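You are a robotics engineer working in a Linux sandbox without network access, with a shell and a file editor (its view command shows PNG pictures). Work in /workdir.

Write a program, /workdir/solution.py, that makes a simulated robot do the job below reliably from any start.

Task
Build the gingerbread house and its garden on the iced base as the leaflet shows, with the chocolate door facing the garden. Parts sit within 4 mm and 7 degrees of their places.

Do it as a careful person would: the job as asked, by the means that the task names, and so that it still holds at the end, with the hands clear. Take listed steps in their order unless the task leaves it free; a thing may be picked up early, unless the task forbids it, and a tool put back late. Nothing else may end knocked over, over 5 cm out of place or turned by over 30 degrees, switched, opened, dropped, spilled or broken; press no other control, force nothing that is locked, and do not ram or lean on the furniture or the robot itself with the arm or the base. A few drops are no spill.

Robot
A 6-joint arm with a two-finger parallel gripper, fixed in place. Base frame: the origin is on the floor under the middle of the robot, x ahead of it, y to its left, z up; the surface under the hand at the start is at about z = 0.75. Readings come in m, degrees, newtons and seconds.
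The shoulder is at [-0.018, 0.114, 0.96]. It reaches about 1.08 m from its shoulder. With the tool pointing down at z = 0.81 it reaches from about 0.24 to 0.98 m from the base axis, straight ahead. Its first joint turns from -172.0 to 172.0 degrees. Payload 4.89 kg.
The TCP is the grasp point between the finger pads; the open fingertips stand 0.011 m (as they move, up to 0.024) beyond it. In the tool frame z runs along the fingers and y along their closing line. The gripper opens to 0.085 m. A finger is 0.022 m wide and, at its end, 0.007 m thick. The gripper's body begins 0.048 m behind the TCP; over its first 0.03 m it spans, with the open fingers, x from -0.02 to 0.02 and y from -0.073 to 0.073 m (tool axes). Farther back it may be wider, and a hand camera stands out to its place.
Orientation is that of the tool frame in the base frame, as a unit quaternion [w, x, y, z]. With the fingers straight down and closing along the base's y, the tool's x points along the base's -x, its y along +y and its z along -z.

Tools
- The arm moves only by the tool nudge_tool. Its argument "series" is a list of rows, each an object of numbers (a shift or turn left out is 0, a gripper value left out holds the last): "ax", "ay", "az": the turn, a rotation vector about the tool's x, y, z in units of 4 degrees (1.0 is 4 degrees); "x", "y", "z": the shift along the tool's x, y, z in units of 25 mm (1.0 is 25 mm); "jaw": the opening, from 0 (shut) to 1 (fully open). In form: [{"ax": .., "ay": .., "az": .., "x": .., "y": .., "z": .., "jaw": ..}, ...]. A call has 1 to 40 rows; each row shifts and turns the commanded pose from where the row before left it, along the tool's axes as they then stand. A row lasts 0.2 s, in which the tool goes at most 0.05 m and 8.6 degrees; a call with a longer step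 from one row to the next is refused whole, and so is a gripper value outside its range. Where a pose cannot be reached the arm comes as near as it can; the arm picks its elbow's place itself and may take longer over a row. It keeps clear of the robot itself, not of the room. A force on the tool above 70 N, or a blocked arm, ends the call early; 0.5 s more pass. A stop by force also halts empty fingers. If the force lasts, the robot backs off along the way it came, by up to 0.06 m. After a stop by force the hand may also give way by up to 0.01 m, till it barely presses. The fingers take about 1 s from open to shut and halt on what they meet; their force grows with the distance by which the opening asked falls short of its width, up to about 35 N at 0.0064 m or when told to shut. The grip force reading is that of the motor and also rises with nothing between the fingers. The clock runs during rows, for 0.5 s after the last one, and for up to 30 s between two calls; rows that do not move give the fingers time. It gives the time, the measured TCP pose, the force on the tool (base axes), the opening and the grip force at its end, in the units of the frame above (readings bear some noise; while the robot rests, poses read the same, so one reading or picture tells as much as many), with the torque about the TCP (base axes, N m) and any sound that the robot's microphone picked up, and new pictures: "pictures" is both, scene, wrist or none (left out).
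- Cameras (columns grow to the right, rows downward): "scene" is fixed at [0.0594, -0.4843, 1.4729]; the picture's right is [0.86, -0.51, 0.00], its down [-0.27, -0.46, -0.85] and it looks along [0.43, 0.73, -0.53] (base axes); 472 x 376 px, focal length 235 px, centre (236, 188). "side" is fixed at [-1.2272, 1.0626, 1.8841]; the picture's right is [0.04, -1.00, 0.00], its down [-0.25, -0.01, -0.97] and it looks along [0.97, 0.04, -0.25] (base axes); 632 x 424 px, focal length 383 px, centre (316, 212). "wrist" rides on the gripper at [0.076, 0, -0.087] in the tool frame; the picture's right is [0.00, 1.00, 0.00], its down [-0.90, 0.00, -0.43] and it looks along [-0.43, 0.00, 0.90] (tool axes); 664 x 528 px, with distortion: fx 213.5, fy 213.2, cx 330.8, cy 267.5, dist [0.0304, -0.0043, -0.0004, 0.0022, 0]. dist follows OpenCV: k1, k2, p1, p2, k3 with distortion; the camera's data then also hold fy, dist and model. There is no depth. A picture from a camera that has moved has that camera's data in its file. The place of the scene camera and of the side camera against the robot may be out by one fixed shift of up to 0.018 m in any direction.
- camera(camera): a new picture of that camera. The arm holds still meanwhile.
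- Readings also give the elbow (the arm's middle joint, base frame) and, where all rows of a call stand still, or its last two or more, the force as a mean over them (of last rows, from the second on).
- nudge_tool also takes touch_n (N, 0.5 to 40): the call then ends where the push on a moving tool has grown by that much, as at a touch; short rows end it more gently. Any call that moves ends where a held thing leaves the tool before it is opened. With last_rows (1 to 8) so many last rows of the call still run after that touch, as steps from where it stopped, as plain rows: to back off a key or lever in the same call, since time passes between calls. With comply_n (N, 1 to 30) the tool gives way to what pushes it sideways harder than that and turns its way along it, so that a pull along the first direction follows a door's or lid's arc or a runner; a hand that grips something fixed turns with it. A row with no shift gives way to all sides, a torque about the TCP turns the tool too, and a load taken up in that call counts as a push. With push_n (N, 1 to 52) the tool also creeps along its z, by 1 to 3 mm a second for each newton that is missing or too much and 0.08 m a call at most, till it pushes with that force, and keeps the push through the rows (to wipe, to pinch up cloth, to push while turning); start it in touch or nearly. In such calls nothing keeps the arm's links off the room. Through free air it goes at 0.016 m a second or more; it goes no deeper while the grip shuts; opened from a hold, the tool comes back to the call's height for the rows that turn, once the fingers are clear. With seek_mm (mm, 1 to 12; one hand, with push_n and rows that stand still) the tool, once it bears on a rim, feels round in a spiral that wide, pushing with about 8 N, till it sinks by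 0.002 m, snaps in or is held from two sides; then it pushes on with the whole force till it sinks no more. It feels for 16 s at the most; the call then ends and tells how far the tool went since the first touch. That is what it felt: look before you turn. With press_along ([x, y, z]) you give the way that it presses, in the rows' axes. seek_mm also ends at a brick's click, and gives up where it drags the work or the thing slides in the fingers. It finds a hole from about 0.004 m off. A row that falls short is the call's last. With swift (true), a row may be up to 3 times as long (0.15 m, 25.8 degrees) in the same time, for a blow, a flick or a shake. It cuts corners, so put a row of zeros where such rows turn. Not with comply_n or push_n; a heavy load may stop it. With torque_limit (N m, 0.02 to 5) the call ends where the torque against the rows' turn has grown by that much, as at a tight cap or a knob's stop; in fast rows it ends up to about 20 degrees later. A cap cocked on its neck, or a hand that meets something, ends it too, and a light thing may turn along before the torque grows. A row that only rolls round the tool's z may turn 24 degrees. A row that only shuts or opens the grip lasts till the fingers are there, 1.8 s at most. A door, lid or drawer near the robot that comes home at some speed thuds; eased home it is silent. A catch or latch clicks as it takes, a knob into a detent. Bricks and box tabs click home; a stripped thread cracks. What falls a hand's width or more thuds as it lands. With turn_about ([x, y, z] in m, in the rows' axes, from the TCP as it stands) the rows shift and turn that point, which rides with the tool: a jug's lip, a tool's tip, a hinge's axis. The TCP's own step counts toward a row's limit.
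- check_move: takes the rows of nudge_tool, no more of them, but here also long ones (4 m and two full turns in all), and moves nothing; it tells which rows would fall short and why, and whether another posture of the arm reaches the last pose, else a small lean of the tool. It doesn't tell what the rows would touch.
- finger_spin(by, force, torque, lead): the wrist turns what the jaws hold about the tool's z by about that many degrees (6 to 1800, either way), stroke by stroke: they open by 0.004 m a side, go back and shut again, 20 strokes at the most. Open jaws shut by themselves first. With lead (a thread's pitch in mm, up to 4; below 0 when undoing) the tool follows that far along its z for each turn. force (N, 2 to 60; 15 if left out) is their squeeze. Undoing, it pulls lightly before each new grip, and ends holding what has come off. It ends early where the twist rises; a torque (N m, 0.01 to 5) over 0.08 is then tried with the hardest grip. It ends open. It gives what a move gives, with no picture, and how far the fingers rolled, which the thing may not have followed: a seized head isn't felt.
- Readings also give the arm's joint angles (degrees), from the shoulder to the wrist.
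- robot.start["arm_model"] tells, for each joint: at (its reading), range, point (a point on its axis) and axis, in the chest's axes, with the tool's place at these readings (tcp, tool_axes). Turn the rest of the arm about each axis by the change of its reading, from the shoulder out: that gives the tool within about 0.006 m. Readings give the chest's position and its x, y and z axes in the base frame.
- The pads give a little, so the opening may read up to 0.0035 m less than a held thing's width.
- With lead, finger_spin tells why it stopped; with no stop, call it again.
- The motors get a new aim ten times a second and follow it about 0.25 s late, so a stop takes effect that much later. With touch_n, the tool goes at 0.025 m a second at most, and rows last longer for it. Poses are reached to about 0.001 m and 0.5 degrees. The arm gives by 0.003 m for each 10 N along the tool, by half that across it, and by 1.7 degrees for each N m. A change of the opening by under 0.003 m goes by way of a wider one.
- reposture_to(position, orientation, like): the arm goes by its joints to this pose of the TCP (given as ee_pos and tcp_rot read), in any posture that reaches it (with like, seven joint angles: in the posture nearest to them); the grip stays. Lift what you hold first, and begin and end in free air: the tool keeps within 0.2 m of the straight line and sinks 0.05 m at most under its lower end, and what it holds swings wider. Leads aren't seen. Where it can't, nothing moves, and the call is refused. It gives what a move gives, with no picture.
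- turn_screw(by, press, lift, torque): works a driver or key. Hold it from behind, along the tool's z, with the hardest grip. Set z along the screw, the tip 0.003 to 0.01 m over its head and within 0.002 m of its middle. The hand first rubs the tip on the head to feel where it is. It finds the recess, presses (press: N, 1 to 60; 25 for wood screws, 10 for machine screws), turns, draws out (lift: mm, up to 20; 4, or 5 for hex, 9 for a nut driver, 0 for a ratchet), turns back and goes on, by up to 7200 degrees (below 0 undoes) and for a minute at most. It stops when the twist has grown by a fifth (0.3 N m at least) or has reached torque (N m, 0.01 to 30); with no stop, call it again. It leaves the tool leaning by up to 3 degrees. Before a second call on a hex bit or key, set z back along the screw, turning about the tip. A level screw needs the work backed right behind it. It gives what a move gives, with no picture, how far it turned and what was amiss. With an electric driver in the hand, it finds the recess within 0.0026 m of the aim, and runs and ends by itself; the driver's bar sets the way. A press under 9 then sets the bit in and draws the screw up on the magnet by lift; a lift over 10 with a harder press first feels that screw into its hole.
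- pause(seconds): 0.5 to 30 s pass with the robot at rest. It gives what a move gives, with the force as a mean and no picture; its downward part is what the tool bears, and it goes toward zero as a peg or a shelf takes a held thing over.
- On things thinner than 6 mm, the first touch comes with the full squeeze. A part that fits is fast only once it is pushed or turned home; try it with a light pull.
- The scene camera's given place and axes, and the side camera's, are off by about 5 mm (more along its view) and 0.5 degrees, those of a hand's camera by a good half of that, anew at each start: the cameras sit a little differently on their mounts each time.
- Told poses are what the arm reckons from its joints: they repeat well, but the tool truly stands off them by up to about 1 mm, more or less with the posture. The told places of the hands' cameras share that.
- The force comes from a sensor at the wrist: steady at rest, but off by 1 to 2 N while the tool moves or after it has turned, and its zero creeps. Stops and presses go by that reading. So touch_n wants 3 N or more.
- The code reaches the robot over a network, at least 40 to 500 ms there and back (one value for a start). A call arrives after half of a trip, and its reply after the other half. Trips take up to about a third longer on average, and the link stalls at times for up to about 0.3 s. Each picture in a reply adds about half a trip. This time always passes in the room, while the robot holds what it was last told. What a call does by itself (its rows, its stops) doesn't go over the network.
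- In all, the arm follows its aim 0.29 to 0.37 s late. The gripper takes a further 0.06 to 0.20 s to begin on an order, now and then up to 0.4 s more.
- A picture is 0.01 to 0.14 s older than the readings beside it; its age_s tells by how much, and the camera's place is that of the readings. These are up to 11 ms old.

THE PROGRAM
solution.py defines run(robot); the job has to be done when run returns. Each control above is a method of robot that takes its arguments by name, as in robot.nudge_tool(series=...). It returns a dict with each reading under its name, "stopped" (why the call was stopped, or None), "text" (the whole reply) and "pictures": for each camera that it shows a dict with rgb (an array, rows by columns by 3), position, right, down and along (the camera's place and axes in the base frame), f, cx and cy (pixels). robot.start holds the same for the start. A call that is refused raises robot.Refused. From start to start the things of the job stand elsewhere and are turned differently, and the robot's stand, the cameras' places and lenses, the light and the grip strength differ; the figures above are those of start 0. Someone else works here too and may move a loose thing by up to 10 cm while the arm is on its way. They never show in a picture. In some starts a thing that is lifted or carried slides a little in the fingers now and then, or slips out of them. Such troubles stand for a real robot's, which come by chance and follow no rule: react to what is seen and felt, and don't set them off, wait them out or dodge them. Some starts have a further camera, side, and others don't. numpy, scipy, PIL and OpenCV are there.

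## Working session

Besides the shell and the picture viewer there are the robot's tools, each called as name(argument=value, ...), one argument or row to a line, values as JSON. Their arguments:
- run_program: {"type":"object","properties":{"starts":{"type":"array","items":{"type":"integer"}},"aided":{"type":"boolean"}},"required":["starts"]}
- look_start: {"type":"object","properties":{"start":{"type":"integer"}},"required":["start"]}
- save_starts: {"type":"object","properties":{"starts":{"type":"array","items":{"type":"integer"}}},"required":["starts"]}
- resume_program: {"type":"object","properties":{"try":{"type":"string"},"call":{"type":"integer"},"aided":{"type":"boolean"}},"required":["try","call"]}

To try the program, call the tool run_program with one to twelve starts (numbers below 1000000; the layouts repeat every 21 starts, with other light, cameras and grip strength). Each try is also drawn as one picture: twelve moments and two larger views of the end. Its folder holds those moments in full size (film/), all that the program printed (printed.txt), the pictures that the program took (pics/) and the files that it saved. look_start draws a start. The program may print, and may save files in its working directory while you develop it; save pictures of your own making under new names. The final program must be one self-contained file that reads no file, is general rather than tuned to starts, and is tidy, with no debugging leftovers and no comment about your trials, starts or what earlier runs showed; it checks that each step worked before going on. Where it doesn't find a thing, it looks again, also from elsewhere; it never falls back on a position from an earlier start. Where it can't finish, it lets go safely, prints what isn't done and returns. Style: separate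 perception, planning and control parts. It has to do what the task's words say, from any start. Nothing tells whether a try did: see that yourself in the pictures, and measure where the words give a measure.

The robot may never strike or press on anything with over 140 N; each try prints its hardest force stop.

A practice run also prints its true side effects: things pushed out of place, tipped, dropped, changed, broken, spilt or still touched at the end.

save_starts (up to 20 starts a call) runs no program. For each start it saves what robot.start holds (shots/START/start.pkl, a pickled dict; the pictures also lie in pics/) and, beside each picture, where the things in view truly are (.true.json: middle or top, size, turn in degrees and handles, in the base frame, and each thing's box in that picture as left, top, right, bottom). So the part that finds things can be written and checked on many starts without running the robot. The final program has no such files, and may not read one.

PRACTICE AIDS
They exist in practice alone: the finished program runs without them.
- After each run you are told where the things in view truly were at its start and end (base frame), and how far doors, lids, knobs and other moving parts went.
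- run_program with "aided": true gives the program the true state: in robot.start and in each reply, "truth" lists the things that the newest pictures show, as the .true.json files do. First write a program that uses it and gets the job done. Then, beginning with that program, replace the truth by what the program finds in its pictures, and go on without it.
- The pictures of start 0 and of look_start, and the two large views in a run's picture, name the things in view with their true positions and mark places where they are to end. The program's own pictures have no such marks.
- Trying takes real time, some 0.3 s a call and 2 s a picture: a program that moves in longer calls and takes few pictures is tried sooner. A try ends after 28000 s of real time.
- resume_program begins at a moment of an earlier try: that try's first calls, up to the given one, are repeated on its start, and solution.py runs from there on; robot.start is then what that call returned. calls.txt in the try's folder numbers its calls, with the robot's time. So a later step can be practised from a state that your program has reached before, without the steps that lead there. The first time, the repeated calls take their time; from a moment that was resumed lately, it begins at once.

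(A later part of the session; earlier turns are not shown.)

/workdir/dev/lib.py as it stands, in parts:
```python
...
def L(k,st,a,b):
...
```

```bash
cd /workdir; cat src/60_job.py src/90_debug.py
```

```text
# ============================================================================================= job

SWEEP = [(0.2, -0.11), (0.17, 0.08), (0.02, -0.15), (-0.22, -0.11), (-0.22, 0.08), (0.32, -0.13), (0, 0.1), (-0.36, -0.05)]
OVERVIEW = hand(0, 0.02, 0.18, 90, -10), hand(-0.05, -0.09, 0.12, 90, 10), hand(0.05, -0.09, 0.12, 90, 10)


@dataclass
class Hold:
    """The part in the hand.  Its `pose` stays the one that it was taken from."""
    part: Part
    plan: Plan
    held: np.ndarray     # its pose in the tool frame
    tracing: Tracing

    @property
    def square(self):
        """Whether it is a plate that is held by its faces."""
        return self.part.kind in PLATES and abs(self.plan.grip.tool[1, 1]) > 0.9

    @property
    def loose(self):
        """Whether it has moved too far in the fingers to be set into its place."""
        slide = shift(z=-12 * MM) @ self.held @ self.plan.grip.tool @ shift(z=12 * MM)
        distance, angle = apart(slide, np.eye(4))
        return distance > 8.5 * MM or angle > 8 or self.square and (abs(slide[0, 3]) > 3 * MM or angle > 1.5)


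class Job:
    def __init__(self, robot):
        self.arm, self.parts = Arm(robot), leaflet()
        self.base, self.hold, self.door_found = np.eye(4), None, False

    def things(self, *but):
        but = [*but, self.hold and self.hold.part]
        return [(BASE, self.base), (FIXTURES, np.eye(4)),
                *[(part.kind.shape, part.pose) for part in self.parts if not part.missing and part not in but]]

    def planner(self, *but):
        return Planner(self.arm.kinematics, self.arm.rig.kit, self.things(*but))

    def travel(self, goal, opening):
        """Takes the empty hand past everything to the goal, and a picture there."""
        arm = self.arm
        route = self.planner().route(arm.pose, goal, round(max(arm.opening, opening), 3))
        if not arm.move(*route, stride=0.045, opening=opening, look=True):
            raise Trouble("the arm was stopped on its way")
        return arm.shot()

    def route_for(self, pose, clearance):
        arm, hold = self.arm, self.hold
        load = apply(hold.held, hold.part.kind.shape.skin)
        return self.planner().route(arm.pose, pose @ inv(hold.held), round(arm.opening, 3), load, clearance)

    def carry(self, pose):
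        """Takes the held part to this pose: low, slowly, and with a look at it every few centimetres."""
        hold, clearance = self.hold, 4.5 * MM
        for _ in range(6):
            held = hold.held
            for leg in legs(self.route_for(pose, clearance), 0.04 if hold.square else 0.1):
                arrived = self.arm.move(*leg, stride=0.012, touch_n=5, look=True)
                self.feel()
                if not arrived or hold.held is not held:
                    break
            else:
                return
            clearance += 3 * MM * (hold.held is held)
        raise Trouble("it could not be carried there")

    def look(self, view):
        return self.travel(self.planner().viewpoint(view), 0.04)

    # ------------------------------------------------------------------------------------- finding

    def find_base(self):
        """Finds the iced base and calibrates the camera on it."""
        arm = self.arm
        sweep = [hand(*apply(turn(z=way), [reach, 0, BASE_HEIGHT + 0.3]), way, 15)
                 for reach in (0.48, 0.38) for way in (25, -15, 60)]
        for view in [None, *sweep]:
            if view is not None:
                arm.move(inv(arm.rig.kit) @ view, look=True)
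            base, score = spot_base(arm.shot())
            note("spot", score)
            if score < 0.65:
                continue
            arm.rig.kit = arm.rig.kit @ base
            arm.move(raised(hand(0, 0.02, 0, 90, -15), arm.pose[2, 3]), hand(0, 0.02, 0.2, 90, -15), look=True)
            base, score = spot_base(arm.shot())
            note("spot", score)
            if score < 0.75:
                continue
            arm.rig.kit = arm.rig.kit @ base
            shots = []
            for close in (hand(0.05, -0.01, 0.11, 0, -10), hand(0, 0.04, 0.08, 90, -20), hand(0, -0.02, 0.12, 90, 20),
                          hand(-0.05, -0.01, 0.11, 180, -10)):
                arm.move(close, look=True)
                shots.append(arm.shot())
            rig, share = calibrate(shots, arm.rig)
            note("calibrate", six(rig.kit), six(inv(CAMERA_MOUNT) @ rig.mount), rig.gain, share)
            if share > 0.7:
                arm.rig = rig
                return
            arm.move(hand(0, 0, 0.3, 90))
        raise Hopeless("the iced base was not found")

    def follow_base(self, shot):
        """The base's pose in this shot, if it shows.  Where it has been pushed, the parts on it have gone along."""
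        load = [(self.hold.part.kind.shape, shot.tool @ self.hold.held)] if self.hold else []
        base, share = follow_base(shot, self.base, self.things()[1:] + load)
        note("   register", six(base), share)
        if share < 0.55:
            return None
        if np.dot(apart(base, self.base), [1, 2 * MM]) > 1.5 * MM:
            level = shift(*base[:2, 3]) @ turn(z=bearing(base[:3, 0]))
            for part in self.parts:
                if part.seated:
                    part.pose = level @ inv(self.base) @ part.pose
            self.base = level
        return base

    def search(self, part):
        """Looks for a missing part: first where it was last, then all over the board."""
        kind, rejected = part.kind, []
        height = max(0.09, kind.shape.size + 0.01)
        for x, y in [part.pose[:2, 3], *SWEEP] * 2:
            with suppress(Trouble):
                wide = self.look(hand(x, y + 0.02, max(height, 0.14), 90))
                for middle in spot_part(wide, kind, self.things()):
                    if sum(np.linalg.norm(middle - place) < 0.02 for place in rejected) >= 2:
                        continue
                    views = [(-0.05, 0.04, -10), (0.05, 0.04, -10), (0, -0.05, 5)][:2 + (kind is not POP or bool(rejected))]
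                    shots = [self.look(hand(middle[0] + dx, middle[1] + dy, height, 90, lean)) for dx, dy, lean in views]
                    pose, support = locate_part([wide, *shots], kind, middle, self.things())
                    note("search", kind.name, middle * 1000, six(pose), support)
                    if support > 0.6:
                        part.pose, part.missing = pose, False
                        self.door_found &= kind is not GABLE
                        return
                    rejected.append(middle)
        raise Hopeless(f"a {kind.name} was not found")

    def find_door(self, front):
        """Makes `front`, the gable for the garden's side, the one with the door, and its -y face the door's."""
        gables = [part for part in self.parts if part.kind is GABLE and not part.missing and stands(part.pose)]
        for back in (0.0, 0.03):
            for half, gable in product((180, 0), gables):
                pose = gable.pose @ turn(z=half)
                along = min((0, 180), key=lambda way: abs(wrap(bearing(pose[:3, 0]) + way - 90)))
                view = pose @ shift(y=-0.07) @ turn(z=along) @ hand(-0.035 - back, 0, 0.135, 0, 35)
                strength = door_strength(self.look(view), pose, self.things(gable))
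                note("door", strength)
                if strength > 0.5:
                    gable.pose, front.pose = front.pose, pose
                    self.door_found = True
                    return
        front.missing = True
        raise Trouble("its door was not found")

    # ------------------------------------------------------------------------------------ one part

    def approach(self, part):
        """Hovers over the part till it is seen right under the hand; gives the plan for taking it."""
        kind = part.kind
        for _ in range(4):
            plan = self.planner(part).take(part, [self.base @ seat for seat in part.seats])
            shot = self.travel(withdrawn(part.pose @ plan.grip.tool, 0.055), plan.opening)
            pose, support = confirm(shot, kind, part.pose, self.things(part))
            note("fit", kind.name, six(pose), six(inv(part.pose) @ pose), support, "grip", kind.grips.index(plan.grip), plan.opening, plan.cost, None if plan.rest is None else six(plan.rest))
            if support < 0.55:
                break
            (distance, angle), part.pose = apart(pose, part.pose), pose
            if distance < 4 * MM and angle < 6:
                return plan
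        part.missing = True
        raise Trouble("it is not where it was")

    def pick(self, part, plan):
        arm, kind, grasp = self.arm, part.kind, part.pose @ plan.grip.tool
        arm.move(withdrawn(grasp, 48 * MM))
        arm.move(grasp, stride=0.005, touch_n=4)
        if apart(arm.pose, grasp)[0] > 3 * MM or not arm.squeeze(plan.grip.pinch):
            part.failed.append(plan.grip)
            arm.grip(plan.opening)
            arm.move(withdrawn(grasp, 0.055), stride=0.012)
            raise Trouble("the fingers did not get hold of it")
        shot = arm.shot()
        off = inv(shot.tool) @ grasp
        held = step([off[0, 3] / MM, 0, off[2, 3] / MM, 0, rotvec(off)[1], 0]) @ inv(plan.grip.tool)
        self.hold = Hold(part, plan, held, Tracing(shot, kind, held))
        up = part.pose[:3, 2] if part.pose[2, 2] > 0.7 else np.array([0, 0, 1])
        arm.move(shift(*up * 14 * MM) @ grasp, stride=0.005, look=True)
        self.feel()

    def watch(self):
        """Follows the carried part where it has slid in the fingers; tells whether it is seen in them."""
        arm, hold = self.arm, self.hold
        hold.held, support = hold.tracing.follow(arm.shot(), hold.held)
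        arm.lost &= support < 0.6
        return support > 0.4 and not arm.lost

    def feel(self):
        if not self.watch() or self.hold.loose:
            raise Trouble("it has slipped in the fingers")

    def place(self, part):
        """Sets the carried part into its place, feeling about for it if it does not go in at once."""
        arm, hold, kind = self.arm, self.hold, part.kind
        seats = [self.base @ seat for seat in part.seats]
        seat = inv(self.base) @ self.planner().seat(seats, hold.held, hold.plan.grip.pinch.opening(7))
        self.carry(self.base @ seat @ shift(z=(kind.lead_in + 5) * MM))
        for _ in range(4):
            base = self.follow_base(arm.shot())
            if base is None:
                raise Trouble("the base is not where it was")
            above = base @ seat @ shift(*nudge(part.misses) * kind.leeway * MM, (kind.lead_in + 2.5) * MM)
            arm.align(above @ inv(hold.held), apply(hold.held, kind.feet), -above[:3, 2])
            if self.insert(base @ seat):
                return self.let_go(base @ seat)
            part.misses += 1
            arm.move(above @ shift(z=4 * MM) @ inv(hold.held), stride=0.01, look=True)
            self.feel()
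        raise Trouble("it does not go into its place")

    def insert(self, goal):
        """Lowers the carried part into its place, a short way at first; tells whether it went in or fell there."""
        arm, hold, kind = self.arm, self.hold, self.hold.part.kind
        start = kind.lead_in + 2.5
        for high, low in pairwise([start, start - 7, 0.3] if start > 9 else [start, 0.3]):
            arm.advance(goal[:3, 2] * (low - high) * MM, stride=0.0015 if high - low < 20 else 0.003, touch_n=5, look=True)
            seen = self.watch()
            if arm.lost:
                break
            errors = (apply(inv(goal) @ arm.pose @ hold.held, kind.feet) - kind.feet) / MM
            note("   seated", six(inv(goal) @ arm.pose @ hold.held), errors.ravel(), seen)
            if not seen or errors[:, 2].max() > low + 2.2 or np.abs(errors[:, :2]).max() > 2.5 + kind.leeway:
                return False
        return True

    def let_go(self, pose):
        """Opens the fingers on the carried part, which is at this pose, and leaves it.

        They only ease off at first, so that they stop it if it starts to tip."""
        hold, self.hold = self.hold, None
        hold.part.pose = pose
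        for play in (2.5, 7):
            self.arm.grip(hold.plan.grip.pinch.opening(play))
        self.arm.move(withdrawn(self.arm.pose, 0.055), stride=0.012, look=True)

    def set_down(self, pose, beyond=MM):
        """Lowers the carried part gently from a little above this pose till it rests, and lets go."""
        arm, aim = self.arm, pose @ self.hold.plan.grip.tool
        arm.move(raised(aim, arm.pose[2, 3]), stride=0.005, touch_n=5)
        for _ in range(2):
            if arm.pose[2, 3] > aim[2, 3] + 2 * MM:
                arm.move(shift(z=-beyond) @ aim, stride=0.002, touch_n=3)
        self.let_go(pose)

    def free_hand(self):
        """Sets the carried part down safely, however it hangs in the fingers.  If it has gone, it counts as missing."""
        arm, hold, part, plan = self.arm, self.hold, self.hold.part, self.hold.plan
        hold.held = inv(plan.grip.tool)
        here = arm.pose @ hold.held
        try:
            if arm.lost:
                raise Trouble("it is gone")
            if np.dot(apart(raised(part.pose, here[2, 3]), here), [1, MM]) < 4 * MM:
                return self.set_down(part.pose)
            pose, beyond = (part.pose if plan.rest is None else plan.rest), MM
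            if hold.square and plan.rest is None:
                pose, beyond = self.planner().landing(part.kind, here, plan.grip), 6 * MM
            note("   landing", six(pose))
            if not arm.move(*self.route_for(shift(z=0.025) @ pose, 0.025), stride=0.012, touch_n=8):
                raise Trouble("it could not be carried there")
            self.set_down(pose, beyond)
        except Trouble as trouble:
            note("trouble again:", trouble)
            if not arm.lost:
                lowest = apply(arm.pose @ hold.held, part.kind.shape.skin)[:, 2].min()
                arm.advance([0, 0, BOARD - lowest], stride=0.003, touch_n=3)
            part.missing = True
            self.let_go(arm.pose @ hold.held)

    def sits(self, part):
        """Whether the part is thought to be in its place.  A pop has to stand upright, or it sags further."""
        seats = [self.base @ seat for seat in part.seats]
        if part.kind is POP:
            off = (part.pose - seats[0])[:3, 3] / MM
            return np.linalg.norm(off[:2]) < 1.8 + 0.5 * part.settings and abs(off[2]) < 2.5
        middle = part.kind.shape.middle
        return any(distance < 3 * MM and angle < 5 for distance, angle in (apart(seat @ middle, part.pose @ middle) for seat in seats))

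    def inspect(self, part, shots):
        """Looks at a part that has been let go in its place; it counts as missing if the shots do not show it there."""
        kind = part.kind
        for scale in (1, 3):
            slack = scale * np.array([1.5, 1.5, 0.3, 0.01, 0.01, 0.01] if kind is POP else [0.7] * 6)
            pose, support = fit(shots, BALL if kind is POP else kind, part.pose, slack, self.things(part))
            note("   inspect", kind.name, six(inv(part.pose) @ pose), support)
            if support > 0.6:
                part.pose = pose
                break
        part.seated = support > 0.6 and self.sits(part)
        part.missing = not part.seated

    def install(self, part):
        """Gets one part into its place, from wherever it is or comes to be."""
        for count in range(20):
            try:
                if count:
                    self.follow_base(self.look(hand(*self.base[:2, 3] + [0, -0.02], 0.19, 90, -10)))
                if part.missing:
                    self.search(part)
                if len(part.seats) == 1 and not self.door_found and stands(part.pose):
                    self.find_door(part)
                if self.sits(part):
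                    part.seated = True
                    return
                plan = self.approach(part)
                self.pick(part, plan)
                if plan.rest is not None:
                    self.carry(shift(z=0.008) @ plan.rest)
                    self.set_down(plan.rest)
                    continue
                self.place(part)
                part.settings += 1
                self.inspect(part, [self.arm.shot()])
                if part.seated:
                    return
            except Trouble as trouble:
                note("trouble:", trouble)
                if self.hold:
                    self.free_hand()
        raise Hopeless("it would not go into its place")

    def review(self):
        """Looks over the finished work.  The walls and gables are right if the roof on them is."""
        shots = [self.look(self.base @ view) for view in OVERVIEW]
        self.follow_base(shots[0])
        for part in self.parts:
            if part.kind not in (WALL, GABLE):
                self.inspect(part, shots)

    def build(self):
        self.find_base()
        for part in self.parts:
            if part.missing:
                self.search(part)
        for _ in range(3):
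            for part in self.parts:
                if not part.seated:
                    note("=====", part.kind.name)
                    self.install(part)
            note("===== review")
            self.review()
            if all(part.seated for part in self.parts):
                return
        raise Hopeless("the last look did not show every part in its place")

    def stand_clear(self):
        if self.hold:
            self.free_hand()
        self.arm.move(raised(self.arm.pose, 0.2), touch_n=8)


def run(robot):
    job = Job(robot)
    try:
        job.build()
    except (Trouble, Hopeless) as trouble:
        note("TROUBLE", trouble)
        left = [part.kind.name for part in job.parts if not part.seated]
        print(f"Stopped because {trouble}.  Not in place: {', '.join(left)}.")
    else:
        print("The house and its garden are built.")
    with suppress(Trouble):
        job.stand_clear()


# ---- debug wrapper
import pickle as _pk, time as _tm, traceback as _tb, sys as _sys
np.set_printoptions(precision=2, suppress=True, floatmode='fixed', sign=' ', linewidth=200)
_LOG = open("log.txt", "w")
def note(*a):
    print(*[round(float(x), 3) if isinstance(x, float) else x for x in a], file=_LOG, flush=True)
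def six(T): return np.r_[T[:3, 3] * 1000, rotvec(T)]
class _Spy:
    def __init__(s, robot):
        s._r = robot; s.start = robot.start; s.Refused = robot.Refused; s.calls = []; s.n = 0; s.job = None
    def __getattr__(s, name):
        f = getattr(s._r, name)
        def g(**k):
            o = f(**k); s.n += 1
            if 'ee_pos' not in o: o = {**s.job.arm.reply, **o}
            d = {a: b for a, b in o.items() if a != 'pictures'}
            d['pictures'] = {c: {a: b for a, b in p.items() if a != 'rgb'} for c, p in (o.get('pictures') or {}).items()}
            for c, p in d['pictures'].items(): p['sum'] = int(np.asarray(o['pictures'][c]['rgb'], np.int64).sum())
            d['call'] = name; d['args'] = k; d['n'] = s.n
            j = s.job; rig = j.arm.rig
            d['kit'] = rig.kit; d['mount'] = rig.mount; d['gain'] = rig.gain
            d['parts'] = [None if p.missing else p.pose for p in j.parts]; d['held'] = j.hold and j.hold.held; d['carried'] = j.parts.index(j.hold.part) if j.hold else None
            T = inv(rig.kit) @ reading_pose(o); where = f"{T[:3,3]*1000} h{heading_of(T):.0f} l{angle_between(T[:3,2],[0,0,-1]):.0f}"
            s.calls.append(d)
            extra = [l[:110] for l in o['text'].split('\n') if l.split(':')[0] not in ('time','ee_pos','tcp_rot','wrist_force','wrist_torque','width','gripper_force','joint angles','elbow','chest position','chest axes','pictures','mean force') and not l.startswith(('joints allow','truth'))]
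            if name != 'check_move':
                note(f"  #{s.n} t{o.get('time')} {name[:1]}{len(k.get('series',[])) or ''} {where} F{o.get('wrist_force')} w{o.get('width')} g{o.get('gripper_force')}", 'PIC' if d['pictures'] else '', *[f'{a}={b}' for a, b in k.items() if a not in ('series','pictures','camera')], *extra)
            return o
        return g
_run = run
_init = Job.__init__
def _init2(self, robot):
    robot.job = self; _init(self, robot)
Job.__init__ = _init2
def run(robot):
    spy = _Spy(robot); t = _tm.time()
    try: _run(spy)
    except Exception:
        note(_tb.format_exc()); raise
    finally:
        _pk.dump(spy.calls, open('calls.pkl', 'wb')); note('real time', _tm.time() - t, 'cpu', _tm.process_time(), _sys.version)
```

```bash
cd /workdir; cat dev/lib.py | head -150; cat dev/ed.py; cat dev/brief.sh; cat dev/exp_drop.py; cat dev/build.sh; ls; ls dev
```

```text
import glob,pickle,json,os,sys,time
for _f in sorted(glob.glob('/workdir/src/[0-9]*.py')):
    if not _f.endswith('debug.py'): exec(compile(open(_f).read(),_f,'exec'))
np.set_printoptions(precision=2,suppress=True,floatmode='fixed',sign=' ',linewidth=180)
def six(T): return np.r_[T[:3,3]*1000,rotvec(T)]
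def note(*a): print(*a)
def rundir(k,s='*'): return k if isinstance(k,str) else sorted(glob.glob('/workdir/runs/%03d_start%s'%(k,s)))[0]
class Run:
    def __init__(s,k,start='*'):
        s.dir=rundir(k,start); s.calls={c['n']:c for c in pickle.load(open(s.dir+'/calls.pkl','rb'))}
        s.files=sorted(glob.glob(s.dir+'/pics/*_wrist.png')); s.pics=[n for n,c in s.calls.items() if 'wrist' in c['pictures']]
        s.map=dict(zip(s.pics[::-1],s.files[::-1]))
        s.rig=Rig(s.last['kit'],s.last['mount'],s.last.get('gain',np.ones(3)*1.1))
    def reply(s,n):
        c=dict(s.calls[n]); rgb=cv2.imread(s.map[n])[:,:,::-1]
        assert int(rgb.astype(np.int64).sum())==c['pictures']['wrist']['sum']
        c['pictures']={'wrist':dict(c['pictures']['wrist'],rgb=rgb)}; return c
    @property
    def last(s): return s.calls[max(s.calls)]
    @property
    def kit(s): return s.rig.kit
    def shot(s,n): return Shot(s.reply(n),s.rig)
def bgr(shot,gain=1.25): return np.ascontiguousarray(np.clip(shot.rgb[:,:,::-1]*gain,0,255).astype(np.uint8))
def sheet(ims,cols=3,out='/tmp/a.png',scale=1,labels=None):
    ims=[cv2.resize(i,None,fx=scale,fy=scale,interpolation=cv2.INTER_CUBIC if scale>=1 else cv2.INTER_AREA) for i in ims]
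    h=max(i.shape[0] for i in ims); w=max(i.shape[1] for i in ims); W=np.zeros((-(-len(ims)//cols)*h,cols*w,3),np.uint8)
    for k,i in enumerate(ims):
        if labels: cv2.putText(i,str(labels[k]),(4,16),0,0.55,(0,255,255),2)
        W[k//cols*h:k//cols*h+i.shape[0],k%cols*w:k%cols*w+i.shape[1]]=i
    cv2.imwrite(out,W)
def show(r,ns,cols=4,scale=0.75,box=(0,0,664,440),out='/tmp/a.png'):
    r=r if isinstance(r,Run) else Run(r); sheet([bgr(r.shot(n))[box[1]:box[3],box[0]:box[2]] for n in ns],cols,out,scale,ns)
def overlay(shot,things,box=None,scale=3,others=(),gain=1.4):
    box=box or (0,0,664,528); im=cv2.resize(bgr(shot,gain)[box[1]:box[3],box[0]:box[2]],None,fx=scale,fy=scale,interpolation=cv2.INTER_CUBIC)
    for shape,at in things:
        P,_,N,rim=shape.contours(apply(inv(at),shot.eye)); seen=shot.sees(apply(at,P+N*0.0003),list(things)+list(others))
        if seen.any():
            for u,k in zip((shot.project(apply(at,P[seen]))-box[:2]+0.5)*scale-0.5,rim[seen]): cv2.circle(im,tuple(np.round(u).astype(int)),1,(255,255,0) if k else (0,255,255),-1)
    return im
def rect(shot,at,xr,zr,res=0.00017,gain=1.6,y=0):
    import cam0
    class C:
        pic={'rgb':np.clip(shot.rgb,0,255).astype(np.uint8)}; proj=staticmethod(shot.project)
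    return cam0.ortho(C,apply(at,[0,y,0]),at[:3,0],at[:3,2],xr,zr,res,gain)
def start_shot(k):
    d=pickle.load(open(f'/workdir/shots/{k}/start.pkl','rb')); return Shot(d,Rig())
def truth(r,n):
    out=[]
    for t in r.calls[n].get('truth',[]):
        out.append((t['name'],np.round(apply(inv(r.kit),t['centre'])*1000,1),round(wrap(t['yaw']+45)),t['tilt']))
    return out
NAMES=['wall','wall','gable','gable','roof','roof','candy','tree','tree','pop','pop','fence','fence']
MID={'wall':36.5,'gable':50.5,'roof':14,'candy':0,'tree':41,'pop':-19,'fence':22.5}
def true_held(r,n):
    """truth of carried part: centre in tool frame minus believed, tilt"""
    c=r.calls[n]; i=c['carried']
    if i is None or not c.get('truth'): return None
    tool=inv(r.kit)@reading_pose(c); mid=apply(tool@c['held'],[0,0,MID[NAMES[i]]*MM])
    ts=[(np.linalg.norm(apply(inv(r.kit),t['centre'])-mid),t) for t in c['truth'] if NAMES[i] in t['name'] and 'leaflet' not in t['name']]
    if not ts: return None
    t=min(ts,key=lambda x:x[0])[1]
    return (apply(inv(tool),apply(inv(r.kit),t['centre']))-apply(inv(tool),mid))*1000,t['tilt'],round(wrap(t['yaw']+45))
def listing(k,st,a=0,b=9999,W=150,calls=True):
    r=Run(k,st); n=0
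    for l in open(r.dir+'/log.txt'):
        l=l.rstrip()
        if l.startswith('  #'):
            n=int(l.split()[0][1:])
            if not a<=n<=b: continue
            th=true_held(r,n) if n in r.pics else None
            if calls or th is not None: print(l[:W].replace('  ',' ').replace('  ',' '),'' if th is None else 'TRUE %s tilt %s yaw %s'%(np.round(th[0],1),th[1],th[2]))
        elif a<=n<=b: print(l[:W].replace('  ',' '))
def span(k,st,name):
    r=Run(k,st); n=0; out=[]; cur=None
    for l in open(r.dir+'/log.txt'):
        if l.startswith('  #'): n=int(l.split()[0][1:])
        if l.startswith('====='):
            if cur: out.append((cur,n)); cur=None
            if name in l: cur=n+1
    if cur: out.append((cur,n))
    return out
def jumps(k,st,tol=1.5):
    """truth entries that appear at a new place while not carried"""
    r=Run(k,st); known=[]
    for n,c in r.calls.items():
        if not c.get('truth') or not c['pictures']: continue
        tool=(inv(r.kit)@reading_pose(c))[:3,3]*1000
        for name,p,yaw,tilt in truth(r,n):
            if any(a==name and np.linalg.norm(p-q)<tol for a,q in known): continue
            new=sum(a==name for a,q in known)>=(2 if any(w in name for w in('wall','roof','tree','pop','fence')) else 1)
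            if c['carried'] is not None and NAMES[c['carried']] in name and np.linalg.norm(p-tool)<70: continue
            known.append((name,p))
            if new or 'pop' in name: print(f'  #{n} t{c["time"]}',name,p,yaw,tilt)
KINDS=[p.kind for p in leaflet()]
def things_at(r,n,shot=None):
    c=r.calls[n]; out=[(KINDS[i].shape,p) for i,p in enumerate(c['parts']) if p is not None and i!=c['carried']]
    if c['carried'] is not None and shot is not None: out.append((KINDS[c['carried']].shape,shot.tool@c['held']))
    return out
def before(k,st,word):
    """call numbers of the pictures that precede log lines with this word"""
    r=Run(k,st); n=0; out=[]
    for l in open(r.dir+'/log.txt'):
        if l.startswith('  #'):
            if 'PIC' in l: n=int(l.split()[0][1:])
        elif word in l: out.append(n)
    return out
def kin_of(r):
    """Kinematics from the layout's saved start (same arm for all)"""
    d=pickle.load(open('/workdir/shots/0/start.pkl','rb')); return Kinematics(d)
def holds_of(r):
    """(part index, tracing picture, first held, later pictures) for each hold of a run"""
    out=[]; prev=None
    for n,c in r.calls.items():
        i=c['carried']
        if i is not None and prev is None: out.append([i,max(m for m in r.pics if m<n),c['held'],[]])
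        if i is not None and n in r.pics: out[-1][3].append(n)
        prev=i
    return out
def true_move(r,n,i,held):
    c=r.calls[n]; tool=inv(r.kit)@reading_pose(c); mid=apply(tool@held,[0,0,MID[NAMES[i]]*MM])
    ts=[apply(inv(r.kit),t['centre']) for t in c.get('truth',[]) if NAMES[i] in t['name'] and 'leaflet' not in t['name']]
    if not ts: return np.full(3,np.nan)
    t=min(ts,key=lambda t:np.linalg.norm(t-mid)); return (apply(inv(tool),t)-apply(inv(tool),mid))*1000
import re
def L(k,st,a,b):
    r=Run(k,st); n=0
    for l in open(r.dir+'/log.txt'):
        l=l.rstrip()
        if l.startswith('  #'):
            n=int(l.split()[0][1:])
            if not a<=n<=b: continue
            th=true_held(r,n) if n in r.pics else None
            l=re.sub(r" t[\d.]+","",l,count=1); l=re.sub(r'(\.\d)\d',r'\1',l[:l.index(']')])+l[l.index(']'):]
            l=l.replace('touch_n=','T').replace(' PIC','').replace('stopped in row','STOP')
            print(re.sub(' +',' ',l)[:120],'' if th is None else 'TRUE %s t%s y%s'%(np.round(th[0],1).tolist(),th[1],th[2]))
        elif a<=n<=b and not l.startswith(('   register','   align')): print(re.sub(' +',' ',l)[:100])
import re
def sub(f,a,b,count=1):
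    s=open('/workdir/src/'+f).read()
    assert s.count(a)>=1,(f,a[:60])
    assert count==0 or s.count(a)==count,(f,a[:60],s.count(a))
    open('/workdir/src/'+f,'w').write(s.replace(a,b))
def swap(f,start,end,new):
    """replace from the line that begins with start up to (not including) end"""
    s=open('/workdir/src/'+f).read()
    assert s.count(start)==1,(f,start,s.count(start))
    i=s.index(start); j=len(s) if end is None else s.index(end,i+len(start))
    open('/workdir/src/'+f,'w').write(s[:i]+new+s[j:])
#!/bin/bash
# brief.sh RUN [START]: one line a part, with troubles
for d in /workdir/runs/$(printf %03d $1)_start${2:-*}; do echo "## $d"; python3 - $d <<'P'
import sys,re
n=0; cur=''
for l in open(sys.argv[1]+'/log.txt'):
    l=l.rstrip()
    if l.startswith('  #'):
        n=int(l.split()[0][1:])
        if 'left the tool' in l: cur+=f' L#{n}'
        if 'crash' in l: cur+=f' CRASH#{n}'
        if 'thud' in l: cur+=f' THUD#{n}'
    elif l.startswith('====='): print(cur); cur=l[6:]+f'#{n+1}:'
    elif l.startswith('fit'): cur+=' fit(%s,g%s%s)'%(re.search(r'\] ([\d.]+) grip',l)[1][:4],re.search(r'grip (\d+)',l)[1],'' if l.endswith('None') else 'D')
    elif l.startswith('   align'): cur+=' a'+l.split()[1]
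    elif l.startswith('trouble') or l.startswith('TROUBLE'): cur+=f' [#{n} {l.split(" ",1)[1][:36]}]'
    elif l.startswith('search'): cur+=' search(%s)'%l.split()[-1][:4]
    elif l.startswith('door'): cur+=' door(%s)'%l.split()[-1][:4]
    elif l.startswith('   landing'): cur+=' land'
    elif l.startswith('   inspect'): cur+=' i'+l.split()[-1][:4]
    elif l.startswith('real time'): cur+=' | '+l[:32]
    elif l.startswith('Traceback'): cur+=' TRACEBACK'
print(cur)
P
done

_ONLY, _DROP = __ONLY__, __DROP__
def run(robot):
    job = Job(robot); arm = job.arm
    rng = np.random.default_rng(int(np.asarray(robot.start['pictures']['wrist']['rgb'], np.int64).sum()))
    todo = set(_DROP); carry = job.carry
    def faulty(pose):
        hold = job.hold
        if job.parts.index(hold.part) in todo:
            todo.discard(job.parts.index(hold.part))
            route = job.planner().route(arm.pose, pose @ inv(hold.held), round(arm.opening, 3), apply(hold.held, hold.part.kind.shape.skin), 12 * MM)
            k = int(rng.integers(2, len(route) * 2 // 3))
            arm.move(*route[:k], stride=0.025)
            arm.grip(hold.plan.grip.pinch.opening(3.2)); arm.move(shift(z=0.05) @ route[k + 2], stride=0.01)
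            note("DROPPED at", k, "of", len(route)); arm.lost = True; raise Trouble("dropped")
        return carry(pose)
    job.carry = faulty
    job.find_base()
    for part in job.parts:
        if part.missing: job.search(part)
    for i in _ONLY:
        part = job.parts[i]; note("=====", part.kind.name)
        try: job.install(part)
        except (Trouble, Hopeless) as e:
            note("FAILED", e); print("failed", i, e)
            if job.hold: job.free_hand()
            if i < 6: break
    job.look(hand(0, -0.1, 0.17, 90, 10))
#!/bin/bash
# build.sh            debug build;  build.sh final;  build.sh exp FILE (FILE redefines run)
cd /workdir/src
if [ "$1" = final ]; then cat [1-8]*.py | grep -v '^ *note(' > ../solution.py
elif [ "$1" = exp ]; then cat [1-8]*.py $2 9*.py > ../solution.py
else cat [1-9]*.py > ../solution.py; fi
python3 -m py_compile ../solution.py
__pycache__
dev
log.txt
pics
runs
shots
solution.py
src
start0
brief.sh
build.sh
cam0.py
ctl0.py
drop.py
drop.sh
ed.py
ev_fit.py
ev_follow.py
exp_drop.py
fitbase.py
lib.py
mont.py
src_020
sum.sh
```

```bash
cd /workdir; for s in 112 114 116; do echo "--- $s"; dev/brief.sh 030 $s | sed -n '/cake pop/,$p' | tail -45 | cut -c1-190; done
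```

```text
--- 112
--- 114
--- 116Traceback (most recent call last):
  File "<stdin>", line 3, in <module>
FileNotFoundError: [Errno 2] No such file or directory: '/workdir/runs/024_start112/log.txt'
Traceback (most recent call last):
  File "<stdin>", line 3, in <module>
FileNotFoundError: [Errno 2] No such file or directory: '/workdir/runs/024_start114/log.txt'
Traceback (most recent call last):
  File "<stdin>", line 3, in <module>
FileNotFoundError: [Errno 2] No such file or directory: '/workdir/runs/024_start116/log.txt'
```

```bash
cd /workdir; dev/brief.sh 30 | grep -E '^##|cake pop|TROUBLE' | cut -c1-900; ls runs | tail -30 | tr '\n' ' '; nproc; free -g
```

```text
## /workdir/runs/030_start112
cake pop#253: fit(0.92,g3) a5 a2 a3 [#282 it has slipped in the fingers] land fit(0.72,g0) fit(0.64,g1) L#296 L#297 a4 i0.00 i0.0 search(0.78) [#319 there is no room to grip it] | real time 1232.487 cpu 69.008 3.
## /workdir/runs/030_start113
cake pop#254: fit(0.86,g32D) fit(0.96,g7) L#278 [#278 it has slipped in the fingers] [#278 again: it is gone] search(0.0) search(0.95) fit(0.95,g9) a0 a1 a2 [#313 it has slipped in the fingers] land fit(0.9,g9) fit(0.93,g6) L#327 [#329 it has slipped in the fingers] fit(0.79,g6) a4 i0.62 search(0.0) search(0.60)
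cake pop#365: fit(0.98,g4D) fit(0.96,g7) a6 i0.97
cake pop#471: search(0.0) search(0.0) search(0.0) search(0.59) search(0.09) search(0.63)
## /workdir/runs/030_start114
cake pop#243: fit(0.96,g10) a0 i0.97
cake pop#264: fit(0.89,g7) L#267 a2 [#279 it has slipped in the fingers] land fit(0.0,g7) [#288 it is not where it was] search(0.92) fit(0.90,g6D) [#297 the fingers did not get hold of it] fit(0.94,g6D) [#303 the fingers did not get hold of it] fit(0.96,g6D) [#309 the fingers did not get hold of it] fit(0.96,g6D) [#315 the fingers did not get hold of it] fit(0.94,g6D) [#321 the fingers did not get hold of it] fit(0.96,g6D) [#327 the fingers did not get hold of it] fit(0.98,g6D) [#333 the fingers did not get hold of it] fit(0.90,g6D) [#339 the fingers did not get hold of it] fit(0.90,g6D) [#345 the fingers did not get hold of it] fit(0.96,g6D) [#351 the fingers did not get hold of it] fit(0.96,g6D) [#357 the fingers did not get hold of it] fit(1.0,g6D) [#363 the fingers did not get hold of it] [#364 there is no room to grip it] | real time 1354.465 cpu 106.146 3
## /workdir/runs/030_start115
cake pop#247: fit(0.97,g6) L#252 [#253 it has slipped in the fingers] land fit(0.0,g6) [#262 it is not where it was] search(0.0) search(0.0) search(0.96) fit(0.90,g6) a0 i0.93
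cake pop#290: fit(1.0,g15D) L#302 fit(0.97,g7) L#310 a1 i0.81
## /workdir/runs/030_start116
cake pop#242: fit(0.88,g34D) fit(0.91,g8) L#259 a1 [#269 it has slipped in the fingers] land fit(0.0,g3) [#277 it is not where it was] search(0.66) [#281 there is no room to grip it] | real time 1031.908 cpu 68.57 3.1
## /workdir/runs/030_start117
cake pop#309: fit(0.9,g22D) L#312 [#315 it has slipped in the fingers] land fit(0.0,g7) [#323 it is not where it was] search(0.91) fit(0.92,g9) a0 i0.87
cake pop#344: fit(1.0,g29D) L#350 fit(0.87,g7) a1 i0.72
cake pop#512: search(0.0) search(0.72) fit(0.76,g48) a2 i0.58 i0.58 search(0.0) search(0.0) search(0.75) fit(0.64,g48) a1 i0.66
023_start101 023_start102 023_start103 024_start100 024_start103 024_start104 025_start106 025_start107 025_start108 025_start109 025_start110 025_start111 026_start106 026_start108 026_start110 027_start106 027_start108 027_start110 028_start107 028_start109 028_start111 029_start106 029_start108 029_start110 030_start112 030_start113 030_start114 030_start115 030_start116 030_start117 2
               total        used        free      shared  buff/cache   available
Mem:               3           0           3           0           0           3
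Swap:              0           0           0
```

```bash
cd /workdir/dev; cat > /tmp/t.py <<'E'
from lib import *
L(30,114,264,300)
print()
L(30,112,253,300)
E
python3 - < /tmp/t.py
```

```text
 #264 n35 [ 134.8 -183.9 63.7] h-69 l44 F[5.5, 1.7, 2.6] w0.0353 g0.0 
fit cake pop [ 131.76 -176.63 -6.02 74.30 -52.47 89.18] [-0.06 1.02 0.33 -1.24 0.00 -0.23] 0.89 grip
 #265 n3 [ 135.3 -185.4 57.0] h-70 l44 F[5.8, 1.5, 2.2] w0.0353 g0.1 
 #266 n12 [ 135.5 -184.5 9.0] h-70 l44 F[0.7, 0.4, -0.4] w0.0353 g0.1 T4 
 #267 n1 [ 135.5 -184.6 9.1] h-70 l44 F[0.0, 0.5, -0.4] w0.0221 g0.0 STOP 1: the held thing left the tool; the commanded 
 #268 c [ 135.5 -184.6 9.1] h-70 l44 F[0.0, 0.5, -0.4] w0.0221 g0.0 taken 
 #269 n5 [ 134.1 -184.6 22.9] h-70 l44 F[0.2, 0.0, -1.0] w0.0221 g0.2 TRUE [-3.1, -0.5, 2.8] t77 y22
 follow 0.63 [-0.22 0.06 -0.29 0.00 0.00 0.00] 0.65
 #270 n11 [ 115.7 -163.2 40.0] h-39 l40 F[-0.8, -0.1, 0.3] w0.0221 g0.8 T5 TRUE [-2.6, 0.1, 2.8] t69 y48
 follow 0.67 [-0.22 0.04 -0.30 0.00 0.00 0.00] 0.71
 #271 n10 [ 96.5 -141.2 48.9] h-8 l36 F[0.0, 0.2, -0.4] w0.0221 g0.4 T5 TRUE [-2.5, -0.1, 3.2] t57 y84
 follow 0.62 [-0.16 0.02 -0.21 0.00 0.00 0.00] 0.66
 #272 n11 [ 75.7 -117.7 59.6] h27 l34 F[-0.9, 0.1, -0.9] w0.0221 g0.1 T5 TRUE [-2.8, 0.4, 2.8] t39 y129
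 follow 0.64 [ 0.19 0.03 0.28 0.00 0.00 0.00] 0.56
 #273 n10 [ 57.4 -95.5 65.9] h57 l33 F[-1.5, -0.6, -0.2] w0.0221 g0.1 T5 TRUE [-2.6, 0.0, 2.4] t21 y160
 follow 0.55 [-0.19 0.02 -0.26 0.00 0.00 0.00] 0.55
 #274 n12 [ 35.6 -71.2 66.6] h90 l35 F[-1.6, -0.6, -0.3] w0.0221 g0.0 T5 TRUE [-2.1, 0.1, 2.9] t3 y-172
 follow 0.67 [-0.23 0.02 -0.32 0.00 0.00 0.00] 0.73
 #275 n4 [ 36.0 -70.6 64.6] h90 l35 F[-1.4, -0.7, -0.6] w0.0221 g0.6 
 #276 n4 [ 36.6 -71.3 64.1] h90 l35 F[-1.5, 0.2, -0.2] w0.0221 g0.1 
 #277 n4 [ 36.0 -70.9 64.3] h90 l35 F[-1.4, 0.0, -0.1] w0.0221 g0.2 
 #278 n7 [ 35.4 -71.4 57.4] h90 l35 F[-0.2, -0.2, -0.1] w0.0221 g0.0 T5 TRUE [0.9, -0.1, -4.5] t16 y-172
 follow 0.37 [-1.65 -0.02 -2.35 -0.00 -0.00 -0.00] 0.79
 seated [ 0.44 -0.67 10.42 -0.05 -0.09 0.25] [ 0.52 -0.71 10.42 0.52 -0.71 10.42] True
 #279 n3 [ 36.1 -70.9 65.4] h90 l35 F[-0.1, -0.3, 0.1] w0.0221 g0.0 TRUE [40.0, -15.4, 9.4] t82 y139
 follow 0.02 [-3.48 0.02 -4.91 -0.00 -0.00 -0.00] 0.02
trouble: it has slipped in the fingers
 landing [ 131.76 -176.63 -6.02 74.30 -52.47 89.18]
 #280 n40 [ 125.1 -173.3 56.4] h-55 l42 F[4.6, 2.2, 1.6] w0.0221 g0.1 T8 
 #281 n8 [ 134.6 -184.1 34.2] h-71 l44 F[0.4, -0.2, 0.8] w0.0221 g0.0 T8 
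 #282 n3 [ 134.6 -184.1 34.2] h-71 l44 F[0.1, -0.2, 0.1] w0.0221 g0.1 T5 
 #283 n16 [ 135.1 -185.5 8.7] h-71 l44 F[-0.2, -0.5, -0.6] w0.0221 g0.0 T3 
 #284 n1 [ 135.1 -185.5 8.6] h-70 l44 F[0.0, -0.3, -0.2] w0.0261 g0.1 
 #285 n1 [ 135.1 -185.5 8.7] h-70 l44 F[-0.1, -0.6, -0.2] w0.03 g0.0 
 #286 n7 [ 134.3 -185.6 63.7] h-70 l44 F[0.4, 0.2, 0.0] w0.03 g0.0 
 #287 n32 [ 0.5 -20.4 189.6] h90 l10 F[-5.7, -1.6, -2.9] w0.0399 g0.1 
 #288 n32 [ 134.8 -184.6 64.1] h-70 l44 F[0.2, 0.3, -0.6] w0.0353 g0.1 
fit cake pop [ 131.73 -178.04 -6.02 73.92 -52.78 88.72] [-0.24 0.50 1.30 -0.59 0.00 -0.11] 0.0 grip 
trouble: it is not where it was
 #289 n31 [ 0.0 -20.1 189.5] h90 l10 F[-5.4, -1.4, -3.2] w0.0399 g0.0 
 #290 n9 [ 131.5 -156.1 140.2] h90 l0 F[-5.9, -1.7, -2.8] w0.0399 g0.1 
 #291 n9 [ 4.6 -69.6 89.9] h90 l10 F[-6.0, -1.2, -3.0] w0.0399 g0.0 
 #292 n7 [105.1 -70.0 89.9] h90 l10 F[-6.2, -1.0, -3.0] w0.0399 g0.0 
search cake pop [ 54.77 -109.62 18.79] [ 51.92 -102.89 9.44 5.20 -57.22 9.51] 0.921
 #293 n20 [ 51.6 -102.7 82.1] h-170 l14 F[-8.9, -2.2, -3.9] w0.0353 g0.1 
fit cake pop [ 51.82 -103.40 9.39 5.03 -57.25 9.18] [-0.15 -0.48 0.13 -0.30 -0.02 -0.19] 0.904 grip 
 #294 n3 [ 52.5 -103.2 73.8] h-170 l14 F[-9.3, -2.3, -3.7] w0.0353 g0.1 
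 #295 n12 [ 51.8 -102.7 31.8] h-170 l14 F[0.2, 0.5, 0.4] w0.0353 g0.0 T4 STOP 11: the force on the tool changed by as mu 
 #296 n1 [ 51.8 -102.7 32.0] h-170 l14 F[0.8, 0.4, 0.4] w0.0353 g0.0 
 #297 n7 [ 51.3 -103.2 82.1] h-170 l14 F[0.3, -0.2, -0.5] w0.0353 g0.0 
trouble: the fingers did not get hold of it
 #298 n21 [ -0.2 -19.7 189.6] h90 l10 F[4.1, 0.7, 0.2] w0.0399 g0.1 
 #299 n21 [ 51.4 -103.7 81.6] h-170 l14 F[0.3, 0.3, 0.0] w0.0353 g0.0 
fit cake pop [ 51.83 -103.43 9.33 4.74 -57.28 8.66] [-0.04 -0.03 -0.04 -0.48 -0.01 -0.31] 0.942 grip
 #300 n3 [ 52.0 -102.7 74.5] h-171 l14 F[0.2, 0.2, -0.4] w0.0353 g0.2 

 #253 n13 [ 191.7 1.9 65.1] h150 l36 F[-0.7, -0.1, -1.0] w0.03 g0.0 
fit cake pop [196.13 -2.86 -6.02 -11.58 -79.00 -13.90] [-0.01 -2.01 0.05 1.56 0.00 0.29] 0.926 grip 
 #254 n3 [ 190.4 0.2 58.0] h151 l36 F[-0.9, 0.0, -1.3] w0.03 g0.1 
 #255 n12 [ 190.0 0.3 9.3] h151 l36 F[0.6, -0.4, 0.4] w0.03 g0.0 T4 
 #256 n1 [ 190.0 0.3 9.3] h151 l36 F[0.3, -0.8, 0.6] w0.0224 g0.7 
 #257 c [ 190.0 0.3 9.3] h151 l36 F[0.3, -0.8, 0.6] w0.0224 g0.7 taken 
 #258 n5 [ 189.9 0.0 24.0] h151 l36 F[0.5, -0.4, -0.1] w0.0224 g0.4 TRUE [-0.8, -1.8, 0.4] t79 y-105
 #259 n12 [180.7 -34.8 48.5] h144 l15 F[1.0, 1.0, -0.5] w0.0224 g0.2 T5 TRUE [-0.9, -1.0, 0.2] t59 y-118
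 #260 n9 [139.6 -67.3 43.2] h137 l3 F[-0.2, 0.9, -1.2] w0.0224 g0.6 T5 TRUE [-0.3, -0.9, 0.7] t44 y-128
 #261 n10 [ 85.9 -91.4 65.8] h131 l14 F[0.0, 1.0, -0.8] w0.0224 g0.4 T5 TRUE [-1.2, -1.5, 1.0] t31 y-138
 #262 n8 [ 28.9 -98.1 67.4] h123 l28 F[0.2, 0.0, -1.0] w0.0224 g0.6 T5 TRUE [-0.7, -1.1, 1.1] t17 y-149
 #263 n10 [-28.1 -69.9 64.3] h113 l44 F[1.0, 2.8, -0.8] w0.0224 g1.0 T5 TRUE [-0.6, -1.7, 0.7] t4 y-161
 #264 n4 [-28.0 -69.0 63.1] h113 l44 F[0.5, 2.4, -0.8] w0.0224 g0.1 
 #265 n4 [-28.0 -69.0 63.1] h113 l44 F[0.8, 2.5, -0.9] w0.0224 g0.6 
 #266 n4 [-27.8 -69.9 62.9] h113 l44 F[0.7, 2.9, -1.1] w0.0224 g0.3 
 #267 n4 [-27.8 -70.0 62.8] h113 l44 F[0.3, 2.7, -1.0] w0.0224 g0.7 
 #268 n4 [-28.8 -69.0 63.6] h113 l44 F[0.0, 2.7, -0.5] w0.0224 g0.2 
 #269 n4 [-27.7 -69.4 63.0] h113 l44 F[0.2, 2.6, -0.9] w0.0224 g0.7 
 #270 n7 [-27.6 -69.1 56.0] h113 l44 F[0.2, -0.2, 0.6] w0.022 g0.9 T5 TRUE [-3.4, -1.0, -2.5] t3 y-161
 follow 0.28 [-3.01 0.85 -3.20 -0.00 -0.00 -0.00] 0.75
 seated [-0.04 0.44 11.99 0.22 -0.04 0.21] [-0.00 0.63 11.99 -0.00 0.63 11.99] True
 #271 n3 [-28.7 -70.1 62.2] h113 l44 F[0.6, -0.8, -0.6] w0.0224 g0.4 TRUE [0.3, -2.5, 1.5] t6 y-161
 follow 0.6 [ 1.06 -0.42 1.14 -0.00 -0.00 -0.00] 0.84
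 #272 n4 [-26.6 -70.4 60.1] h113 l44 F[0.5, 0.2, 0.1] w0.0224 g0.9 
 #273 n4 [-26.8 -71.1 60.0] h113 l44 F[0.5, 0.0, 0.0] w0.0224 g0.2 
 #274 n4 [-27.5 -71.0 60.8] h113 l44 F[0.7, -0.3, -0.2] w0.0224 g0.4 
 #275 n7 [-27.3 -70.9 53.8] h113 l44 F[-0.4, 0.3, -0.2] w0.022 g0.6 T5 TRUE [-3.0, -2.1, -2.3] t5 y-161
 follow 0.29 [-2.67 0.76 -2.84 -0.00 -0.00 -0.00] 0.65
 seated [ 1.62 -0.07 12.21 0.18 -0.06 0.21] [ 1.68 0.09 12.21 1.68 0.09 12.21] True
 #276 n3 [-27.3 -70.7 59.6] h113 l44 F[0.2, -0.2, -0.4] w0.022 g0.1 TRUE [-0.3, -2.8, 0.3] t6 y-161
 follow 0.67 [ 0.17 -0.12 0.19 -0.00 -0.00 -0.00] 0.71
 #277 n4 [-28.9 -67.7 56.1] h113 l44 F[0.1, 0.0, -0.2] w0.022 g0.3 
 #278 n4 [-28.0 -68.0 56.0] h113 l44 F[-0.3, 0.0, 0.0] w0.022 g0.5 
 #279 n4 [-27.8 -66.8 56.3] h113 l44 F[-0.2, 0.2, 0.2] w0.022 g0.7 
 #280 n4 [-28.0 -67.7 55.7] h113 l44 F[0.1, -0.2, -0.4] w0.022 g0.0 
 #281 n7 [-28.8 -67.2 48.9] h113 l44 F[-0.7, 0.4, 0.8] w0.022 g0.1 T5 TRUE [-4.3, -3.2, -2.6] t6 y-161
 follow 0.24 [-3.94 1.20 -4.20 0.00 0.00 0.00] 0.46
 seated [-2.33 0.26 13.28 0.19 -0.04 0.22] [-2.30 0.43 13.28 -2.30 0.43 13.28] True
 #282 n3 [-27.8 -67.5 54.2] h113 l44 F[-0.2, 0.2, -0.4] w0.022 g0.2 TRUE [0.5, -5.0, 3.9] t8 y-161
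 follow 0.33 [ 2.07 -0.65 2.21 0.00 -0.00 0.00] 0.44
trouble: it has slipped in the fingers
 landing [196.13 -2.86 -6.02 -11.58 -79.00 -13.90]
 #283 n40 [190.8 -0.1 34.5] h151 l36 F[-3.0, -5.6, 3.8] w0.022 g0.0 T8 
 #284 n1 [191.0 -0.1 34.5] h151 l36 F[0.0, -0.2, 0.3] w0.022 g0.1 T8 
 #285 n3 [ 189.8 1.0 34.4] h151 l36 F[0.2, -0.4, 0.0] w0.022 g0.1 T5 
 #286 n15 [ 190.4 0.8 28.4] h151 l36 F[-0.7, 0.8, 1.2] w0.022 g0.0 T3 STOP 5: the force on the tool changed by as much a 
 #287 n12 [ 190.1 0.9 27.9] h151 l36 F[0.6, 0.2, -0.8] w0.022 g0.1 T3 STOP 3: the force on the tool changed by as much a 
 #288 n1 [ 190.1 0.9 28.1] h151 l36 F[0.9, -0.1, -1.0] w0.026 g0.1 
 #289 n1 [ 190.1 1.0 28.1] h151 l36 F[0.3, 0.4, -1.3] w0.03 g0.1 
 #290 n7 [ 190.1 0.8 83.3] h151 l37 F[0.1, 0.3, -1.2] w0.03 g0.1 
 #291 n16 [ -0.1 -20.2 189.6] h90 l10 F[2.4, 3.0, -5.1] w0.04 g0.0 
 #292 n18 [ 191.3 1.1 65.7] h139 l36 F[0.8, -0.2, -1.0] w0.0348 g0.0 
fit cake pop [194.71 -15.11 -6.02 -12.82 -78.86 -15.39] [ 0.39 -12.14 -2.12 -1.76 -0.00 -0.32] 0.72 
 #293 n6 [187.8 -9.0 63.5] h137 l44 F[0.6, -0.2, -1.7] w0.0348 g0.1 
fit cake pop [194.66 -14.98 -6.02 -12.11 -78.94 -14.54] [-0.02 0.11 0.09 1.00 0.00 0.18] 0.646 grip 
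 #294 n3 [188.4 -9.1 56.3] h138 l44 F[0.2, -0.1, -1.2] w0.0348 g0.0 
 #295 n12 [188.4 -9.1 9.2] h138 l44 F[0.2, -0.4, -0.4] w0.0348 g0.0 T4 
 #296 n1 [188.3 -9.1 9.5] h138 l44 F[0.2, -0.7, -0.4] w0.0228 g1.8 STOP 1: the held thing left the tool; the commanded p 
 #297 n2 [188.3 -9.1 9.6] h138 l44 F[-0.2, 0.0, -0.5] w0.0228 g2.2 STOP 2: the held thing left the tool; the commanded p 
 #298 n2 [188.2 -9.0 9.6] h138 l44 F[-0.2, 0.2, -0.5] w0.0224 g1.3 
 #299 c [188.2 -9.0 9.6] h138 l44 F[-0.2, 0.2, -0.5] w0.0224 g1.3 taken 
 #300 n5 [188.4 -9.1 22.8] h138 l44 F[-0.4, -0.2, -1.5] w0.022 g0.8 TRUE [-2.4, 22.0, -3.2] t79 y-174
```

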